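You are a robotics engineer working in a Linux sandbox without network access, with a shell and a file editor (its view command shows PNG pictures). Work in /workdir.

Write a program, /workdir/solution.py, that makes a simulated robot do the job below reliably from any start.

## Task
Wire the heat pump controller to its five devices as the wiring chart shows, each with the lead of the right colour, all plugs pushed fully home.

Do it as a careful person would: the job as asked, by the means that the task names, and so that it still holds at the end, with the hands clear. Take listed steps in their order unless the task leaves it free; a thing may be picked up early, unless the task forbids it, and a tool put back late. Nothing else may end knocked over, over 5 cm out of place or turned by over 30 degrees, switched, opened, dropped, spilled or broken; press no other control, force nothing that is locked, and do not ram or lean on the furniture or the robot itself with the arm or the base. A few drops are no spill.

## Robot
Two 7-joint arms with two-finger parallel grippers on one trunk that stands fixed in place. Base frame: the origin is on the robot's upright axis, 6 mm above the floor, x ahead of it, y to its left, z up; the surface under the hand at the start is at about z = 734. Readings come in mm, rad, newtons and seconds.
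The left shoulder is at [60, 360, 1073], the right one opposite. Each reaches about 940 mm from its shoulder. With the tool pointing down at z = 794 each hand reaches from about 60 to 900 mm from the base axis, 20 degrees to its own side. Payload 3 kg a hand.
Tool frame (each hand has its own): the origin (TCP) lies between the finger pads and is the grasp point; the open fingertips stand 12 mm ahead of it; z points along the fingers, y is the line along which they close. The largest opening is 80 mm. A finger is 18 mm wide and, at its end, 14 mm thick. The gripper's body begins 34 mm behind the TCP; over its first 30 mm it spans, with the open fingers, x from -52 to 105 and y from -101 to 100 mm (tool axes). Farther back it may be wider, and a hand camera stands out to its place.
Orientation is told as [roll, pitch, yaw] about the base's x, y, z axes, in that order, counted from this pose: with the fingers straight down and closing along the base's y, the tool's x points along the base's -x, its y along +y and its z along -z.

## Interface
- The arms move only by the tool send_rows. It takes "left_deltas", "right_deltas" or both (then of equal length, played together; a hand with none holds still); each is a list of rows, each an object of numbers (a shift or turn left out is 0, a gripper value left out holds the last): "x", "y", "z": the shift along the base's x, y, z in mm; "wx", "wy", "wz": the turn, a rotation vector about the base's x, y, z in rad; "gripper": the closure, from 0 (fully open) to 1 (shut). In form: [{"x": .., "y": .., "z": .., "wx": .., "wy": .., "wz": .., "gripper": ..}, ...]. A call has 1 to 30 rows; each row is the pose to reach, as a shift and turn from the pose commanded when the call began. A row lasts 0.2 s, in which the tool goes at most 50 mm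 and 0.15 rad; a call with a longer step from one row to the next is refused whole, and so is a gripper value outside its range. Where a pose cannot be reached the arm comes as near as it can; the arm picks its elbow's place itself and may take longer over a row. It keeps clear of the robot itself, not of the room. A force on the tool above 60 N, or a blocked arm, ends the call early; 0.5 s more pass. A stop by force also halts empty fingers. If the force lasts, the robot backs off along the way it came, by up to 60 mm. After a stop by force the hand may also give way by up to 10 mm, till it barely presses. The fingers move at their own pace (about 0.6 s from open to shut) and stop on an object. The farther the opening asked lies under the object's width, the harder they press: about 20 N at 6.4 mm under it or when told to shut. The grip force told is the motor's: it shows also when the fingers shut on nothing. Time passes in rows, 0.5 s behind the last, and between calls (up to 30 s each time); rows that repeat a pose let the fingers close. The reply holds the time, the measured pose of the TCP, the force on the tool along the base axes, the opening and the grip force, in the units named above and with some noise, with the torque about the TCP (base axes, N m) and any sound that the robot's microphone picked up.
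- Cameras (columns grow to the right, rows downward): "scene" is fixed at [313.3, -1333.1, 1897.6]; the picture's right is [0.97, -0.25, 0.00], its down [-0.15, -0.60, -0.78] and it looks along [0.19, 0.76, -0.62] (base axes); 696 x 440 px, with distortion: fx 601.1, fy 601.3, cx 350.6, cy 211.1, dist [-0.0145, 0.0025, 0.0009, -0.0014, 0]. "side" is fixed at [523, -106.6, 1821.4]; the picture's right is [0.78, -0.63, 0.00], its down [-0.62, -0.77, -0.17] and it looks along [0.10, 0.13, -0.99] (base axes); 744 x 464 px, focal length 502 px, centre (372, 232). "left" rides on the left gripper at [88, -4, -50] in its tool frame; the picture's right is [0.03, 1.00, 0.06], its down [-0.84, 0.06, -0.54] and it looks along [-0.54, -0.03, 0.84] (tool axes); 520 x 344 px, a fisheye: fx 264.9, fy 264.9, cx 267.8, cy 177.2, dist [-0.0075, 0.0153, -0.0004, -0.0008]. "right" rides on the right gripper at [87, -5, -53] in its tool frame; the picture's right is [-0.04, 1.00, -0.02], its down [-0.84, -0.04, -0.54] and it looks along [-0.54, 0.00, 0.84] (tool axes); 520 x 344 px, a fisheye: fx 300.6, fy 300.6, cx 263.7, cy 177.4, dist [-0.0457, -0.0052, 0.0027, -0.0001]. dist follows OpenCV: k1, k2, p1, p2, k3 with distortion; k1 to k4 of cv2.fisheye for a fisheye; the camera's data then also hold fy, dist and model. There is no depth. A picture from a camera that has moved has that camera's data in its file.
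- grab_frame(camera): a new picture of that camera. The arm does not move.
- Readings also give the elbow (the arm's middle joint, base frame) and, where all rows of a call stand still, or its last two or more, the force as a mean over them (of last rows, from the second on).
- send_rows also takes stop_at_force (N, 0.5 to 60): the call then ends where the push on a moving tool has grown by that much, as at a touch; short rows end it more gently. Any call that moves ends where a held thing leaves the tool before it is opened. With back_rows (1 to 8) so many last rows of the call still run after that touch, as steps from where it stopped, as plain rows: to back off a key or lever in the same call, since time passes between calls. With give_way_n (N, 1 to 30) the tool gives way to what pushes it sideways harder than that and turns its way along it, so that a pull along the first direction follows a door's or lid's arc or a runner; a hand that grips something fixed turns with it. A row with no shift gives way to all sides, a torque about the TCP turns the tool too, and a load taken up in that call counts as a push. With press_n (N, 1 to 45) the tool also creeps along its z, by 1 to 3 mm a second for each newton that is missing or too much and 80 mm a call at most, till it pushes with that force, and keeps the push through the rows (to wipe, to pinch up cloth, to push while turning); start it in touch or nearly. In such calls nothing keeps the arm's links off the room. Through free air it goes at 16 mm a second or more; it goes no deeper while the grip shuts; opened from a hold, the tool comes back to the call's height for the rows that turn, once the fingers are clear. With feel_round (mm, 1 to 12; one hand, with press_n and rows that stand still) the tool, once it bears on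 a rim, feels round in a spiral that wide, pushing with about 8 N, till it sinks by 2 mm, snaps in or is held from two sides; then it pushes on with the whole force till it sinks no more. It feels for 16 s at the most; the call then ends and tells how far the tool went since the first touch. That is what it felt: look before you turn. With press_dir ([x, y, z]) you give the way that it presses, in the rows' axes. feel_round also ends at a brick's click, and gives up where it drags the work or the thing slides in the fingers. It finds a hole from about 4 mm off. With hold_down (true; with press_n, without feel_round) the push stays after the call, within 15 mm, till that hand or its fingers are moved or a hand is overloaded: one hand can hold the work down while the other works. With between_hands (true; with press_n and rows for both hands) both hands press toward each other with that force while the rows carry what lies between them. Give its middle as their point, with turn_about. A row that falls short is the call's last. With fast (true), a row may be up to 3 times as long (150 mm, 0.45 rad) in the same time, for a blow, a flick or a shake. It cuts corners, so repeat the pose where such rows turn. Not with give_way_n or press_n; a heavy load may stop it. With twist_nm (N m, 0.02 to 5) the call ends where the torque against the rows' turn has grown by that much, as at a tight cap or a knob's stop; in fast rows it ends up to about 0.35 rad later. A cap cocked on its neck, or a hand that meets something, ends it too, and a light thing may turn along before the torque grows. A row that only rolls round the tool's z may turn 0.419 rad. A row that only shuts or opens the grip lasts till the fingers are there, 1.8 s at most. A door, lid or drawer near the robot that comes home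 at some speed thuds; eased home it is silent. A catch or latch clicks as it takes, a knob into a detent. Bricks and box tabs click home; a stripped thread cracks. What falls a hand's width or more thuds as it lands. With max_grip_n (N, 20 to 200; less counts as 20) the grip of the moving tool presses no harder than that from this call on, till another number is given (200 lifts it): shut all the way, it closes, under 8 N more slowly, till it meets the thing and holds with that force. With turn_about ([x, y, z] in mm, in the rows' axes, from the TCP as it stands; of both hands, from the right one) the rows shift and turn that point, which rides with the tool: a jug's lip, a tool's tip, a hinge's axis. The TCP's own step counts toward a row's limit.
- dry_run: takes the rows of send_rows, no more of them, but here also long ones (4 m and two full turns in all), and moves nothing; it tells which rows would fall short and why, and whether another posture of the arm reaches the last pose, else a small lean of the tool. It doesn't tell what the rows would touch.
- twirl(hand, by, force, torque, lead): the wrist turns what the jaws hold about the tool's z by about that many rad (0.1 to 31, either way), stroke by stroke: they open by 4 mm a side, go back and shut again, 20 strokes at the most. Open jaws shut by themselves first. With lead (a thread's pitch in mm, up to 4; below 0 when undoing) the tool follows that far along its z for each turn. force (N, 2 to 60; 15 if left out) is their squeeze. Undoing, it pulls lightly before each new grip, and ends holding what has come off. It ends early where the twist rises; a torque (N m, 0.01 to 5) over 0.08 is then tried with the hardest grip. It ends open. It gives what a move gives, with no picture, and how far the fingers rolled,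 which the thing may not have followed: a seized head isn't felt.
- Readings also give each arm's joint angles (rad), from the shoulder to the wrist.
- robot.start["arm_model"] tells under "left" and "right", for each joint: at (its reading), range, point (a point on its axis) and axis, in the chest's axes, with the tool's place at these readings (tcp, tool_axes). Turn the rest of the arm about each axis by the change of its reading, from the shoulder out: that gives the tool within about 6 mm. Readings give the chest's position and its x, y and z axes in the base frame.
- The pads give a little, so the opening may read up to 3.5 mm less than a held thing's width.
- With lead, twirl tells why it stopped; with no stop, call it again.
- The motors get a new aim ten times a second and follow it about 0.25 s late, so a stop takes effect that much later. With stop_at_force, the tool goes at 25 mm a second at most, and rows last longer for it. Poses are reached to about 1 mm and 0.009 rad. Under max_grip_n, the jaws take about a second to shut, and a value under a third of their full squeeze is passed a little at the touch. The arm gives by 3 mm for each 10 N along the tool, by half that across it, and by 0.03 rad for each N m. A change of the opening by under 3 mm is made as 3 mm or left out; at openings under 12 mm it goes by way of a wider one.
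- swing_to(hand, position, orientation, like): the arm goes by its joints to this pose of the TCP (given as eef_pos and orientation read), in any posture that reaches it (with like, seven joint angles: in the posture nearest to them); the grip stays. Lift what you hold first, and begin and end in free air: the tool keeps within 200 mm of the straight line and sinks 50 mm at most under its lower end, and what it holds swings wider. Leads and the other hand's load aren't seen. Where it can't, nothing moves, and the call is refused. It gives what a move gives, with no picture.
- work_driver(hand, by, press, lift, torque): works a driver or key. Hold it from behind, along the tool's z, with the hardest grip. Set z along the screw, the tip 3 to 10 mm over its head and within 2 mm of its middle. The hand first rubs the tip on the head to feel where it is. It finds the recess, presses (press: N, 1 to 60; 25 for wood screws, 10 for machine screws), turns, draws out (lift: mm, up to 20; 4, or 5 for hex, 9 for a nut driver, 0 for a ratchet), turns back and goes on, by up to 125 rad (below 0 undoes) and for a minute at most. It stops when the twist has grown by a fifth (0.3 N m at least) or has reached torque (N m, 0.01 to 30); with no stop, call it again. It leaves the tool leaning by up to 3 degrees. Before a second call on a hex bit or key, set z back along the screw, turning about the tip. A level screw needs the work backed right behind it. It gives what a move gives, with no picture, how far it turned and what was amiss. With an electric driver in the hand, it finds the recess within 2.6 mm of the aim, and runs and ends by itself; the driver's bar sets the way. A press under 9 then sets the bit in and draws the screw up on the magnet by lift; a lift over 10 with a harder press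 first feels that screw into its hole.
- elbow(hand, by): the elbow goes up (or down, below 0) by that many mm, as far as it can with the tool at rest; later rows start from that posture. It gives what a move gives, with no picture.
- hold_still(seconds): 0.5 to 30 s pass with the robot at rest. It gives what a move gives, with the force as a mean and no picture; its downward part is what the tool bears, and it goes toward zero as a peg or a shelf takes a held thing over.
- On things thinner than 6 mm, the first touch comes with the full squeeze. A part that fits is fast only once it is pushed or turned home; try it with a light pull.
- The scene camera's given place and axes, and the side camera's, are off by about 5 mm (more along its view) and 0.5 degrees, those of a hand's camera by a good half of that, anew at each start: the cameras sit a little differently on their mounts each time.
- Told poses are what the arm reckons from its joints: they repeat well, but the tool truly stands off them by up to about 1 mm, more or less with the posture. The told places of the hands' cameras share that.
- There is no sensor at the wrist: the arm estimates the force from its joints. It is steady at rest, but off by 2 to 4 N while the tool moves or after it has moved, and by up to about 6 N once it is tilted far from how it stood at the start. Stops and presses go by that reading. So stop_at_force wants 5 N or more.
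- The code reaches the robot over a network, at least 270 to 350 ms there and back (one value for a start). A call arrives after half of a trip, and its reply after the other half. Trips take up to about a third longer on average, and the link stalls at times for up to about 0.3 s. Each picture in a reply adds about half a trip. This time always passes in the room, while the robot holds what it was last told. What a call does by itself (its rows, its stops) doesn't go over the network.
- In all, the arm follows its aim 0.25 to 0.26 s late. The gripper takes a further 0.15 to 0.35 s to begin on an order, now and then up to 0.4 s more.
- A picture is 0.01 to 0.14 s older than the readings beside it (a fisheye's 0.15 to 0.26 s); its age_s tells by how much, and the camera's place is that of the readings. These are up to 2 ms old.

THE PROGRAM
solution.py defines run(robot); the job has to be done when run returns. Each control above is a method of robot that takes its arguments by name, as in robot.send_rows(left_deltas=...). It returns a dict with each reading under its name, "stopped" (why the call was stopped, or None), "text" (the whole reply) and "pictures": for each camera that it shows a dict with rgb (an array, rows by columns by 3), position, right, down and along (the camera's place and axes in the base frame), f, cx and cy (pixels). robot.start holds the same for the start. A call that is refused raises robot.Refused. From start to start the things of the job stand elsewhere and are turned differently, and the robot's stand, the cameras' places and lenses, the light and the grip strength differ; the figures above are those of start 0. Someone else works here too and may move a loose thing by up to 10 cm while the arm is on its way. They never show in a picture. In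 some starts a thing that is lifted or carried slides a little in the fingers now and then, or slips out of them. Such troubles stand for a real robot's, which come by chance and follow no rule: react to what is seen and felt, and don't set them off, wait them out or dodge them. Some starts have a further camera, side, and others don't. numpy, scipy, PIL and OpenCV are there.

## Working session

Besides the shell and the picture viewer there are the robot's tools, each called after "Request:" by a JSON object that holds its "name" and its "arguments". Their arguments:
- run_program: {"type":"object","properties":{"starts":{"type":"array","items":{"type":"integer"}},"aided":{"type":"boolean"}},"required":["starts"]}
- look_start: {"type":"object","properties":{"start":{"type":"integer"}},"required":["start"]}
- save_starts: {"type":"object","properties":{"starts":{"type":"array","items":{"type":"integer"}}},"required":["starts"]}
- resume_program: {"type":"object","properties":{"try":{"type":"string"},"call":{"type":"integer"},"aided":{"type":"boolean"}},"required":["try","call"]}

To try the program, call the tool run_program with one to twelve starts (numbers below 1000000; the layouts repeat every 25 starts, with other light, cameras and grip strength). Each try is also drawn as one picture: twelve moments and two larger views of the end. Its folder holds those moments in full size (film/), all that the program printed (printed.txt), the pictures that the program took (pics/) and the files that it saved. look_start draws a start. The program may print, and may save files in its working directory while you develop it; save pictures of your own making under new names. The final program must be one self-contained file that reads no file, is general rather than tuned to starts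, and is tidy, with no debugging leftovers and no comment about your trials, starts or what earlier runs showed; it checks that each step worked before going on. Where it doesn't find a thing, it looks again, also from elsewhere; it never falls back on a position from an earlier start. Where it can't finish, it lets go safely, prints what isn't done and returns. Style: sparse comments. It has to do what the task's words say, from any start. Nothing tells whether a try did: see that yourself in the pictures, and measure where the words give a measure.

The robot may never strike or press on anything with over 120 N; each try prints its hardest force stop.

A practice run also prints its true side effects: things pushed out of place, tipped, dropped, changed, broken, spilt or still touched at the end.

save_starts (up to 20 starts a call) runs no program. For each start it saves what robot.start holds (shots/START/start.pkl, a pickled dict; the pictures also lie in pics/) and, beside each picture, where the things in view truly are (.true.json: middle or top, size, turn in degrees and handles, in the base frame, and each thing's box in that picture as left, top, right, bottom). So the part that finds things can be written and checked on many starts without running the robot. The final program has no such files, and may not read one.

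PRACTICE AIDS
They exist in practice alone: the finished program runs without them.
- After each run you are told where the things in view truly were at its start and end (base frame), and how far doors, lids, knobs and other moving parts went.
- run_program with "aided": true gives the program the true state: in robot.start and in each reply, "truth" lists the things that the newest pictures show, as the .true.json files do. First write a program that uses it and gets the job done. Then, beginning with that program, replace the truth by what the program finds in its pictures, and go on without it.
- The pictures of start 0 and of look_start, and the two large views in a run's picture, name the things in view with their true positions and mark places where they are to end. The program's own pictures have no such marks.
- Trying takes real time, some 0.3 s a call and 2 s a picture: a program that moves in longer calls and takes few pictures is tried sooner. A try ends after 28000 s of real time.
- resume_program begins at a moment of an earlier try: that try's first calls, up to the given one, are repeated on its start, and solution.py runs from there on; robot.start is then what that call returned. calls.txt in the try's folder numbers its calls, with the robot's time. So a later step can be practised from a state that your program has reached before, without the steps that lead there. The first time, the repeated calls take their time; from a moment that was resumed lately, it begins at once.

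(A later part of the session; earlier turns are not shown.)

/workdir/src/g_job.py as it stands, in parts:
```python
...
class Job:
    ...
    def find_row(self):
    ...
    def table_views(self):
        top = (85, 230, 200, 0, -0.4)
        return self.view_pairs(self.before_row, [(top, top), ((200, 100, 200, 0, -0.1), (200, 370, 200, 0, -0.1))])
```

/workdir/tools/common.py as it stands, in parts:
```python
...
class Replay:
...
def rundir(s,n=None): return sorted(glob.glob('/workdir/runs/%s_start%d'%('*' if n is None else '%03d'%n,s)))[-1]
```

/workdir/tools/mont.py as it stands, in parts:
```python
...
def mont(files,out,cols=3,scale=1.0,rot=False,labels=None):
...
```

Request:
{"name": "run_program", "arguments": {"starts": [0,2,8,10,11,13,14,16,22,23,24,31], "aided": true}}

```text
start 0: the program ran to its end; ended at 53 s after 38 calls; force stops 0; side effects: none; picture: runs/009_start0/film.png
truly, at the start (base frame, mm): green lead middle [528.0, 237.0, 736.0]; green plug middle [580.0, 109.0, 741.0], turned -139.0 degrees; green plug middle [598.0, 129.0, 741.0], turned -162.0 degrees; red lead middle [662.0, 197.0, 737.0]; red plug middle [711.0, 66.0, 741.0], turned -142.0 degrees; red plug middle [746.0, 97.0, 741.0], turned -142.0 degrees; yellow lead middle [643.0, -7.0, 737.0]; yellow plug middle [578.0, -124.0, 741.0], turned 153.0 degrees; yellow plug middle [625.0, -144.0, 741.0], turned 157.0 degrees; blue lead middle [715.0, -286.0, 738.0]; blue plug middle [778.0, -158.0, 741.0], turned -18.0 degrees; blue plug middle [795.0, -191.0, 741.0], turned -30.0 degrees; white lead middle [681.0, -367.0, 737.0]; white plug middle [599.0, -260.0, 741.0], turned 14.0 degrees; white plug middle [701.0, -220.0, 742.0], turned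 3.0 degrees; spray can middle [926.0, 324.0, 834.0], turned 134.0 degrees
truly, at the end (base frame, mm): green lead middle [528.0, 237.0, 736.0]; green plug middle [580.0, 109.0, 741.0], turned -139.0 degrees; green plug middle [598.0, 129.0, 741.0], turned -162.0 degrees; red lead middle [662.0, 197.0, 737.0]; red plug middle [711.0, 66.0, 741.0], turned -142.0 degrees; red plug middle [746.0, 97.0, 741.0], turned -142.0 degrees; yellow lead middle [643.0, -7.0, 737.0]; yellow plug middle [578.0, -124.0, 741.0], turned 153.0 degrees; yellow plug middle [625.0, -144.0, 741.0], turned 157.0 degrees; blue lead middle [715.0, -286.0, 738.0]; blue plug middle [778.0, -158.0, 741.0], turned -18.0 degrees; blue plug middle [795.0, -191.0, 741.0], turned -30.0 degrees; white lead middle [681.0, -367.0, 737.0]; white plug middle [599.0, -260.0, 741.0], turned 14.0 degrees; white plug middle [701.0, -220.0, 742.0], turned 3.0 degrees; spray can middle [926.0, 324.0, 834.0], turned 134.0 degrees

start 2: the program ran to its end; ended at 51 s after 38 calls; force stops 0; side effects: none; picture: runs/009_start2/film.png
truly, at the start (base frame, mm): green lead middle [652.0, 210.0, 746.0]; green plug middle [585.0, 92.0, 750.0], turned 158.0 degrees; green plug middle [653.0, 71.0, 750.0], turned 180.0 degrees; red lead middle [668.0, -1.0, 746.0]; red plug middle [662.0, -134.0, 750.0], turned 167.0 degrees; red plug middle [734.0, -121.0, 750.0], turned -146.0 degrees; yellow lead middle [613.0, -56.0, 746.0]; yellow plug middle [597.0, -187.0, 750.0], turned -179.0 degrees; yellow plug middle [614.0, -180.0, 750.0], turned 171.0 degrees; blue lead middle [710.0, -342.0, 746.0]; blue plug middle [689.0, -232.0, 750.0], turned -23.0 degrees; blue plug middle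 [710.0, -195.0, 750.0], turned 22.0 degrees; white lead middle [600.0, -512.0, 746.0]; white plug middle [544.0, -384.0, 750.0], turned 15.0 degrees; white plug middle [619.0, -376.0, 750.0], turned 11.0 degrees
truly, at the end (base frame, mm): green lead middle [652.0, 210.0, 746.0]; green plug middle [585.0, 92.0, 750.0], turned 158.0 degrees; green plug middle [653.0, 71.0, 750.0], turned 180.0 degrees; red lead middle [668.0, -1.0, 746.0]; red plug middle [662.0, -134.0, 750.0], turned 167.0 degrees; red plug middle [734.0, -121.0, 750.0], turned -146.0 degrees; yellow lead middle [613.0, -56.0, 746.0]; yellow plug middle [597.0, -187.0, 750.0], turned -179.0 degrees; yellow plug middle [614.0, -180.0, 750.0], turned 171.0 degrees; blue lead middle [710.0, -342.0, 746.0]; blue plug middle [689.0, -232.0, 750.0], turned -23.0 degrees; blue plug middle [710.0, -195.0, 750.0], turned 22.0 degrees; white lead middle [600.0, -512.0, 746.0]; white plug middle [544.0, -384.0, 750.0], turned 15.0 degrees; white plug middle [619.0, -376.0, 750.0], turned 11.0 degrees; leak-finder spray middle [984.0, 194.0, 837.0], turned -66.0 degrees

start 8: the program ran to its end; ended at 52 s after 38 calls; force stops 0; side effects: none; picture: runs/009_start8/film.png
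truly, at the start (base frame, mm): green lead middle [664.0, 385.0, 746.0]; green plug middle [599.0, 275.0, 750.0], turned 160.0 degrees; green plug middle [609.0, 258.0, 750.0], turned 144.0 degrees; red lead middle [782.0, 160.0, 777.0]; red plug middle [705.0, 64.0, 750.0], turned 144.0 degrees; red plug middle [740.0, 38.0, 750.0], turned 144.0 degrees; yellow lead middle [671.0, 149.0, 746.0]; yellow plug middle [626.0, 20.0, 750.0], turned 156.0 degrees; yellow plug middle [647.0, 20.0, 750.0], turned 164.0 degrees; blue lead middle [720.0, -215.0, 747.0]; blue plug middle [691.0, -109.0, 750.0], turned -31.0 degrees; blue plug middle [739.0, -63.0, 750.0], turned 4.0 degrees; white lead middle [657.0, -227.0, 746.0]; white plug middle [608.0, -89.0, 750.0], turned 7.0 degrees; white plug middle [632.0, -114.0, 750.0], turned 32.0 degrees
truly, at the end (base frame, mm): green lead middle [664.0, 385.0, 746.0]; green plug middle [599.0, 275.0, 750.0], turned 160.0 degrees; green plug middle [609.0, 258.0, 750.0], turned 144.0 degrees; red lead middle [782.0, 160.0, 777.0]; red plug middle [705.0, 64.0, 750.0], turned 144.0 degrees; red plug middle [740.0, 38.0, 750.0], turned 144.0 degrees; yellow lead middle [671.0, 149.0, 746.0]; yellow plug middle [626.0, 20.0, 750.0], turned 156.0 degrees; yellow plug middle [647.0, 20.0, 750.0], turned 164.0 degrees; blue lead middle [720.0, -215.0, 747.0]; blue plug middle [691.0, -109.0, 750.0], turned -31.0 degrees; blue plug middle [739.0, -63.0, 750.0], turned 4.0 degrees; white lead middle [657.0, -227.0, 746.0]; white plug middle [608.0, -89.0, 750.0], turned 7.0 degrees; white plug middle [632.0, -114.0, 750.0], turned 32.0 degrees

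start 10: the program ran to its end; ended at 54 s after 38 calls; force stops 0; side effects: none; picture: runs/009_start10/film.png
truly, at the start (base frame, mm): green lead middle [599.0, 341.0, 736.0]; green plug middle [576.0, 214.0, 740.0], turned -165.0 degrees; green plug middle [658.0, 203.0, 740.0], turned -165.0 degrees; red lead middle [663.0, 234.0, 735.0]; red plug middle [726.0, 99.0, 740.0], turned -136.0 degrees; red plug middle [718.0, 139.0, 740.0], turned -177.0 degrees; yellow lead middle [622.0, 104.0, 735.0]; yellow plug middle [584.0, 43.0, 740.0], turned 178.0 degrees; yellow plug middle [581.0, -41.0, 740.0], turned 166.0 degrees; blue lead middle [602.0, -200.0, 736.0]; blue plug middle [636.0, -52.0, 740.0], turned -22.0 degrees; blue plug middle [679.0, -109.0, 740.0], turned -8.0 degrees; white lead middle [561.0, -278.0, 735.0]; white plug middle [578.0, -119.0, 740.0], turned -34.0 degrees; white plug middle [628.0, -194.0, 740.0], turned -3.0 degrees
truly, at the end (base frame, mm): green lead middle [599.0, 341.0, 736.0]; green plug middle [576.0, 214.0, 740.0], turned -165.0 degrees; green plug middle [658.0, 203.0, 740.0], turned -165.0 degrees; red lead middle [663.0, 234.0, 735.0]; red plug middle [726.0, 99.0, 740.0], turned -136.0 degrees; red plug middle [718.0, 139.0, 740.0], turned -177.0 degrees; yellow lead middle [622.0, 104.0, 735.0]; yellow plug middle [584.0, 43.0, 740.0], turned 178.0 degrees; yellow plug middle [581.0, -41.0, 740.0], turned 166.0 degrees; blue lead middle [602.0, -200.0, 736.0]; blue plug middle [636.0, -52.0, 740.0], turned -22.0 degrees; blue plug middle [679.0, -109.0, 740.0], turned -8.0 degrees; white lead middle [561.0, -278.0, 735.0]; white plug middle [578.0, -119.0, 740.0], turned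 -34.0 degrees; white plug middle [628.0, -194.0, 740.0], turned -3.0 degrees; poe oil bottle middle [868.0, 490.0, 842.0], turned -19.0 degrees

start 11: the program ran to its end; ended at 54 s after 38 calls; force stops 0; side effects: none; picture: runs/009_start11/film.png
truly, at the start (base frame, mm): green lead middle [714.0, 332.0, 736.0]; green plug middle [607.0, 255.0, 739.0], turned 112.0 degrees; green plug middle [618.0, 242.0, 740.0], turned 127.0 degrees; red lead middle [777.0, 209.0, 763.0]; red plug middle [663.0, 137.0, 739.0], turned 136.0 degrees; red plug middle [706.0, 118.0, 739.0], turned 129.0 degrees; yellow lead middle [546.0, 94.0, 733.0]; yellow plug middle [590.0, -44.0, 739.0], turned -154.0 degrees; yellow plug middle [634.0, 1.0, 739.0], turned -158.0 degrees; blue lead middle [790.0, -245.0, 778.0]; blue plug middle [741.0, -178.0, 739.0], turned 23.0 degrees; blue plug middle [761.0, -94.0, 739.0], turned 12.0 degrees; white lead middle [672.0, -295.0, 736.0]; white plug middle [655.0, -177.0, 740.0], turned 8.0 degrees; white plug middle [640.0, -158.0, 739.0], turned -6.0 degrees
truly, at the end (base frame, mm): green lead middle [714.0, 332.0, 736.0]; green plug middle [607.0, 255.0, 739.0], turned 112.0 degrees; green plug middle [618.0, 242.0, 740.0], turned 127.0 degrees; red lead middle [777.0, 209.0, 763.0]; red plug middle [663.0, 137.0, 739.0], turned 136.0 degrees; red plug middle [706.0, 118.0, 739.0], turned 129.0 degrees; yellow lead middle [546.0, 94.0, 733.0]; yellow plug middle [590.0, -44.0, 739.0], turned -154.0 degrees; yellow plug middle [634.0, 1.0, 739.0], turned -158.0 degrees; blue lead middle [790.0, -245.0, 778.0]; blue plug middle [741.0, -178.0, 739.0], turned 23.0 degrees; blue plug middle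 [761.0, -94.0, 739.0], turned 12.0 degrees; white lead middle [672.0, -295.0, 736.0]; white plug middle [655.0, -177.0, 740.0], turned 8.0 degrees; white plug middle [640.0, -158.0, 739.0], turned -6.0 degrees

start 13: the program ran to its end; ended at 53 s after 38 calls; force stops 0; side effects: none; picture: runs/009_start13/film.png
truly, at the start (base frame, mm): green lead middle [596.0, 414.0, 739.0]; green plug middle [585.0, 268.0, 745.0], turned -158.0 degrees; green plug middle [697.0, 309.0, 745.0], turned -167.0 degrees; red lead middle [739.0, 218.0, 741.0]; red plug middle [686.0, 92.0, 745.0], turned 166.0 degrees; red plug middle [728.0, 82.0, 745.0], turned 166.0 degrees; yellow lead middle [649.0, 58.0, 741.0]; yellow plug middle [589.0, -47.0, 745.0], turned 155.0 degrees; yellow plug middle [627.0, -88.0, 745.0], turned 147.0 degrees; blue lead middle [723.0, -217.0, 741.0]; blue plug middle [696.0, -81.0, 745.0], turned 29.0 degrees; blue plug middle [766.0, -94.0, 745.0], turned -27.0 degrees; white lead middle [641.0, -251.0, 741.0]; white plug middle [562.0, -126.0, 745.0], turned 31.0 degrees; white plug middle [649.0, -123.0, 745.0], turned 29.0 degrees
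truly, at the end (base frame, mm): green lead middle [596.0, 414.0, 739.0]; green plug middle [585.0, 268.0, 745.0], turned -158.0 degrees; green plug middle [697.0, 309.0, 745.0], turned -167.0 degrees; red lead middle [739.0, 218.0, 741.0]; red plug middle [686.0, 92.0, 745.0], turned 166.0 degrees; red plug middle [728.0, 82.0, 745.0], turned 166.0 degrees; yellow lead middle [649.0, 58.0, 741.0]; yellow plug middle [589.0, -47.0, 745.0], turned 155.0 degrees; yellow plug middle [627.0, -88.0, 745.0], turned 147.0 degrees; blue lead middle [723.0, -217.0, 741.0]; blue plug middle [696.0, -81.0, 745.0], turned 29.0 degrees; blue plug middle [766.0, -94.0, 745.0], turned -27.0 degrees; white lead middle [641.0, -251.0, 741.0]; white plug middle [562.0, -126.0, 745.0], turned 31.0 degrees; white plug middle [649.0, -123.0, 745.0], turned 29.0 degrees

start 14: the program ran to its end; ended at 53 s after 38 calls; force stops 0; side effects: none; picture: runs/009_start14/film.png
truly, at the start (base frame, mm): green lead middle [721.0, 338.0, 736.0]; green plug middle [683.0, 205.0, 741.0], turned 179.0 degrees; green plug middle [727.0, 205.0, 741.0], turned 179.0 degrees; red lead middle [653.0, 256.0, 740.0]; red plug middle [721.0, 157.0, 742.0], turned -128.0 degrees; red plug middle [713.0, 138.0, 741.0], turned -154.0 degrees; yellow lead middle [591.0, 145.0, 736.0]; yellow plug middle [572.0, 21.0, 741.0], turned 175.0 degrees; yellow plug middle [613.0, 3.0, 741.0], turned 173.0 degrees; blue lead middle [729.0, -165.0, 737.0]; blue plug middle [729.0, -49.0, 741.0], turned 36.0 degrees; blue plug middle [694.0, -27.0, 741.0], turned 11.0 degrees; white lead middle [586.0, -302.0, 736.0]; white plug middle [570.0, -152.0, 741.0], turned -7.0 degrees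; white plug middle [655.0, -191.0, 741.0], turned -20.0 degrees
truly, at the end (base frame, mm): green lead middle [721.0, 338.0, 736.0]; green plug middle [683.0, 205.0, 741.0], turned 179.0 degrees; green plug middle [727.0, 205.0, 741.0], turned 179.0 degrees; red lead middle [653.0, 256.0, 740.0]; red plug middle [721.0, 157.0, 742.0], turned -128.0 degrees; red plug middle [713.0, 138.0, 741.0], turned -154.0 degrees; yellow lead middle [591.0, 145.0, 736.0]; yellow plug middle [572.0, 21.0, 741.0], turned 175.0 degrees; yellow plug middle [613.0, 3.0, 741.0], turned 173.0 degrees; blue lead middle [729.0, -165.0, 737.0]; blue plug middle [729.0, -49.0, 741.0], turned 36.0 degrees; blue plug middle [694.0, -27.0, 741.0], turned 11.0 degrees; white lead middle [586.0, -302.0, 736.0]; white plug middle [570.0, -152.0, 741.0], turned -7.0 degrees; white plug middle [655.0, -191.0, 741.0], turned -20.0 degrees

start 16: the program ran to its end; ended at 52 s after 38 calls; force stops 0; side effects: none; picture: runs/009_start16/film.png
truly, at the start (base frame, mm): green lead middle [617.0, 317.0, 751.0]; green plug middle [584.0, 217.0, 755.0], turned -132.0 degrees; green plug middle [678.0, 176.0, 755.0], turned -148.0 degrees; red lead middle [746.0, 129.0, 751.0]; red plug middle [690.0, 9.0, 755.0], turned 159.0 degrees; red plug middle [731.0, -7.0, 755.0], turned 159.0 degrees; yellow lead middle [636.0, 37.0, 752.0]; yellow plug middle [558.0, -12.0, 755.0], turned 76.0 degrees; yellow plug middle [586.0, -77.0, 755.0], turned 104.0 degrees; blue lead middle [729.0, -175.0, 752.0]; blue plug middle [706.0, -36.0, 755.0], turned 32.0 degrees; blue plug middle [689.0, -70.0, 756.0], turned 39.0 degrees; white lead middle [544.0, -424.0, 751.0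]; white plug middle [557.0, -318.0, 756.0], turned -27.0 degrees; white plug middle [563.0, -281.0, 755.0], turned -32.0 degrees
truly, at the end (base frame, mm): green lead middle [617.0, 317.0, 751.0]; green plug middle [584.0, 217.0, 755.0], turned -132.0 degrees; green plug middle [678.0, 176.0, 755.0], turned -148.0 degrees; red lead middle [746.0, 129.0, 751.0]; red plug middle [690.0, 9.0, 755.0], turned 159.0 degrees; red plug middle [731.0, -7.0, 755.0], turned 159.0 degrees; yellow lead middle [636.0, 37.0, 752.0]; yellow plug middle [558.0, -12.0, 755.0], turned 76.0 degrees; yellow plug middle [586.0, -77.0, 755.0], turned 104.0 degrees; blue lead middle [729.0, -175.0, 752.0]; blue plug middle [706.0, -36.0, 755.0], turned 32.0 degrees; blue plug middle [689.0, -70.0, 756.0], turned 39.0 degrees; white lead middle [544.0, -424.0, 751.0]; white plug middle [557.0, -318.0, 756.0], turned -27.0 degrees; white plug middle [563.0, -281.0, 755.0], turned -32.0 degrees

start 22: the program ran to its end; ended at 51 s after 38 calls; force stops 0; side effects: none; picture: runs/009_start22/film.png
truly, at the start (base frame, mm): green lead middle [717.0, 368.0, 739.0]; green plug middle [608.0, 278.0, 742.0], turned 128.0 degrees; green plug middle [605.0, 330.0, 743.0], turned 92.0 degrees; red lead middle [699.0, 170.0, 740.0]; red plug middle [695.0, 121.0, 742.0], turned 143.0 degrees; red plug middle [714.0, 18.0, 742.0], turned 166.0 degrees; yellow lead middle [513.0, 59.0, 733.0]; yellow plug middle [568.0, -99.0, 742.0], turned -159.0 degrees; yellow plug middle [607.0, 9.0, 743.0], turned -143.0 degrees; blue lead middle [686.0, -210.0, 738.0]; blue plug middle [717.0, -51.0, 742.0], turned 6.0 degrees; blue plug middle [746.0, -149.0, 742.0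], turned 4.0 degrees; white lead middle [600.0, -303.0, 738.0]; white plug middle [514.0, -206.0, 742.0], turned 18.0 degrees; white plug middle [603.0, -154.0, 742.0], turned -3.0 degrees
truly, at the end (base frame, mm): green lead middle [717.0, 368.0, 739.0]; green plug middle [608.0, 278.0, 742.0], turned 128.0 degrees; green plug middle [605.0, 330.0, 743.0], turned 92.0 degrees; red lead middle [699.0, 170.0, 740.0]; red plug middle [695.0, 121.0, 742.0], turned 143.0 degrees; red plug middle [714.0, 18.0, 742.0], turned 166.0 degrees; yellow lead middle [513.0, 59.0, 733.0]; yellow plug middle [568.0, -99.0, 742.0], turned -159.0 degrees; yellow plug middle [607.0, 9.0, 743.0], turned -143.0 degrees; blue lead middle [686.0, -210.0, 738.0]; blue plug middle [717.0, -51.0, 742.0], turned 6.0 degrees; blue plug middle [746.0, -149.0, 742.0], turned 4.0 degrees; white lead middle [600.0, -303.0, 738.0]; white plug middle [514.0, -206.0, 742.0], turned 18.0 degrees; white plug middle [603.0, -154.0, 742.0], turned -3.0 degrees

start 23: the program ran to its end; ended at 54 s after 38 calls; force stops 0; side effects: none; picture: runs/009_start23/film.png
truly, at the start (base frame, mm): green lead middle [523.0, 304.0, 741.0]; green plug middle [560.0, 172.0, 748.0], turned -131.0 degrees; green plug middle [630.0, 214.0, 749.0], turned -154.0 degrees; red lead middle [640.0, 161.0, 745.0]; red plug middle [684.0, 34.0, 749.0], turned -149.0 degrees; red plug middle [727.0, 53.0, 749.0], turned -147.0 degrees; yellow lead middle [669.0, 116.0, 745.0]; yellow plug middle [584.0, 9.0, 748.0], turned 153.0 degrees; yellow plug middle [623.0, -12.0, 748.0], turned 151.0 degrees; blue lead middle [700.0, -239.0, 744.0]; blue plug middle [660.0, -117.0, 748.0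], turned -2.0 degrees; blue plug middle [683.0, -101.0, 748.0], turned 9.0 degrees; white lead middle [584.0, -366.0, 744.0]; white plug middle [562.0, -229.0, 748.0], turned 18.0 degrees; white plug middle [603.0, -236.0, 748.0], turned 5.0 degrees
truly, at the end (base frame, mm): green lead middle [523.0, 304.0, 741.0]; green plug middle [560.0, 172.0, 748.0], turned -131.0 degrees; green plug middle [630.0, 214.0, 749.0], turned -154.0 degrees; red lead middle [640.0, 161.0, 745.0]; red plug middle [684.0, 34.0, 749.0], turned -149.0 degrees; red plug middle [727.0, 53.0, 749.0], turned -147.0 degrees; yellow lead middle [669.0, 116.0, 745.0]; yellow plug middle [584.0, 9.0, 748.0], turned 153.0 degrees; yellow plug middle [623.0, -12.0, 748.0], turned 151.0 degrees; blue lead middle [700.0, -239.0, 744.0]; blue plug middle [660.0, -117.0, 748.0], turned -2.0 degrees; blue plug middle [683.0, -101.0, 748.0], turned 9.0 degrees; white lead middle [584.0, -366.0, 744.0]; white plug middle [562.0, -229.0, 748.0], turned 18.0 degrees; white plug middle [603.0, -236.0, 748.0], turned 5.0 degrees

start 24: the program ran to its end; ended at 50 s after 38 calls; force stops 0; side effects: none; picture: runs/009_start24/film.png
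truly, at the start (base frame, mm): green lead middle [553.0, 388.0, 744.0]; green plug middle [567.0, 249.0, 748.0], turned -164.0 degrees; green plug middle [590.0, 265.0, 748.0], turned -173.0 degrees; red lead middle [682.0, 208.0, 744.0]; red plug middle [686.0, 91.0, 748.0], turned -152.0 degrees; red plug middle [731.0, 69.0, 748.0], turned -173.0 degrees; yellow lead middle [527.0, 156.0, 743.0]; yellow plug middle [636.0, 86.0, 748.0], turned -136.0 degrees; yellow plug middle [611.0, 54.0, 748.0], turned -128.0 degrees; blue lead middle [690.0, -226.0, 744.0]; blue plug middle [643.0, -100.0, 748.0], turned -2.0 degrees; blue plug middle [762.0, -92.0, 748.0], turned -24.0 degrees; white lead middle [617.0, -257.0, 744.0]; white plug middle [573.0, -118.0, 748.0], turned 13.0 degrees; white plug middle [596.0, -142.0, 748.0], turned 31.0 degrees; hard-drawn tube middle [939.0, -219.0, 801.0], turned -17.0 degrees
truly, at the end (base frame, mm): green lead middle [553.0, 388.0, 744.0]; green plug middle [567.0, 249.0, 748.0], turned -164.0 degrees; green plug middle [590.0, 265.0, 748.0], turned -173.0 degrees; red lead middle [682.0, 208.0, 744.0]; red plug middle [686.0, 91.0, 748.0], turned -152.0 degrees; red plug middle [731.0, 69.0, 748.0], turned -173.0 degrees; yellow lead middle [527.0, 156.0, 743.0]; yellow plug middle [636.0, 86.0, 748.0], turned -136.0 degrees; yellow plug middle [611.0, 54.0, 748.0], turned -128.0 degrees; blue lead middle [690.0, -226.0, 744.0]; blue plug middle [643.0, -100.0, 748.0], turned -2.0 degrees; blue plug middle [762.0, -92.0, 748.0], turned -24.0 degrees; white lead middle [617.0, -257.0, 744.0]; white plug middle [573.0, -118.0, 748.0], turned 13.0 degrees; white plug middle [596.0, -142.0, 748.0], turned 31.0 degrees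; liquid receiver middle [893.0, 512.0, 821.0], turned 104.0 degrees

start 31: the program ran to its end; ended at 52 s after 38 calls; force stops 0; side effects: none; picture: runs/009_start31/film.png
truly, at the start (base frame, mm): green lead middle [659.0, 252.0, 746.0]; green plug middle [546.0, 187.0, 750.0], turned 129.0 degrees; green plug middle [589.0, 123.0, 750.0], turned 134.0 degrees; red lead middle [719.0, 113.0, 746.0]; red plug middle [655.0, -9.0, 750.0], turned 160.0 degrees; red plug middle [717.0, -25.0, 750.0], turned 172.0 degrees; yellow lead middle [559.0, 25.0, 746.0]; yellow plug middle [605.0, -103.0, 750.0], turned -151.0 degrees; yellow plug middle [643.0, -82.0, 750.0], turned -151.0 degrees; blue lead middle [704.0, -296.0, 746.0]; blue plug middle [743.0, -163.0, 750.0], turned -30.0 degrees; blue plug middle [761.0, -183.0, 750.0], turned -36.0 degrees; white lead middle [690.0, -344.0, 747.0]; white plug middle [567.0, -305.0, 750.0], turned 37.0 degrees; white plug middle [623.0, -202.0, 750.0], turned 47.0 degrees; spray can middle [951.0, 253.0, 843.0], turned 67.0 degrees
truly, at the end (base frame, mm): green lead middle [659.0, 252.0, 746.0]; green plug middle [546.0, 187.0, 750.0], turned 129.0 degrees; green plug middle [589.0, 123.0, 750.0], turned 134.0 degrees; red lead middle [719.0, 113.0, 746.0]; red plug middle [655.0, -9.0, 750.0], turned 160.0 degrees; red plug middle [717.0, -25.0, 750.0], turned 172.0 degrees; yellow lead middle [559.0, 25.0, 746.0]; yellow plug middle [605.0, -103.0, 750.0], turned -151.0 degrees; yellow plug middle [643.0, -82.0, 750.0], turned -151.0 degrees; blue lead middle [704.0, -296.0, 746.0]; blue plug middle [743.0, -163.0, 750.0], turned -30.0 degrees; blue plug middle [761.0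, -183.0, 750.0], turned -36.0 degrees; white lead middle [690.0, -344.0, 747.0]; white plug middle [567.0, -305.0, 750.0], turned 37.0 degrees; white plug middle [623.0, -202.0, 750.0], turned 47.0 degrees; spray can middle [951.0, 253.0, 843.0], turned 67.0 degrees
```

```bash
cd /workdir; grep -h -E "\[.(heard|stopped|left|right)|Error" runs/009*/out.txt; for d in runs/009*; do echo $d $(grep -c -E "\[.(heard|stopped|left|right)" $d/out.txt); done
```

```text
      [30] ['left hand out of reach, approached as far as the arm can: row 3 (row 3: the arm is stretched; short by 15.0 mm and 0.052 rad)']
runs/009_start0 0
runs/009_start10 0
runs/009_start11 0
runs/009_start13 0
runs/009_start14 0
runs/009_start16 0
runs/009_start2 1
runs/009_start22 0
runs/009_start23 0
runs/009_start24 0
runs/009_start31 0
runs/009_start8 0
```

```bash
cd /workdir
python3 - <<'E'
exec(open('tools/common.py').read())
D={}
for s in [0,2,8,10,11,13,14,16,22,23,24,31]:
    rb=Replay(rundir(s,9)); job=Job(rb); V=job.find_row(); T=job.table_views()
    truth={}
    for _,_,r in rb.log:
        for t in r.get('truth',[]):
            if 'plug' in t['name']: truth[(t['name'],round(t['centre'][0]/6),round(t['centre'][1]/6))]=t
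    D[s]=(job.row,V,T,list(truth.values())); print(s,job.row.origin,np.degrees(job.row.yaw).round(1),round(job.row.scale,3),len(truth))
pickle.dump(D,open('tmp/survey.pkl','wb'))
mont([v.rgb for v in D[11][2]]+[D[s][2][k].rgb for s,k in ((8,1),(13,1),(2,1),(16,1),(10,3),(31,5))],'tmp/a.png',3,1.1,rot=True)
E
```

```text
0 [789.86   0.29 733.97] 6.1 0.997 10
2 [ 796.42 -155.7   742.59] -5.5 0.97 10
8 [796.78   3.03 742.61] -1.0 0.984 10
10 [781.57   7.01 732.23] 0.7 1.03 10
11 [790.32  22.96 731.58] 2.0 1.022 10
13 [789.12  26.53 737.23] -4.7 1.028 10
14 [795.2   33.44 733.88] -3.4 1.005 10
16 [779.51 -32.15 748.18] -6.1 0.979 10
22 [767.14  32.58 735.49] -4.2 0.983 10
23 [770.54  17.72 740.31] 1.3 1.009 10
24 [764.13  68.55 741.01] 2.9 0.978 10
31 [774.68 -78.76 742.94] 0.9 1.002 10
```

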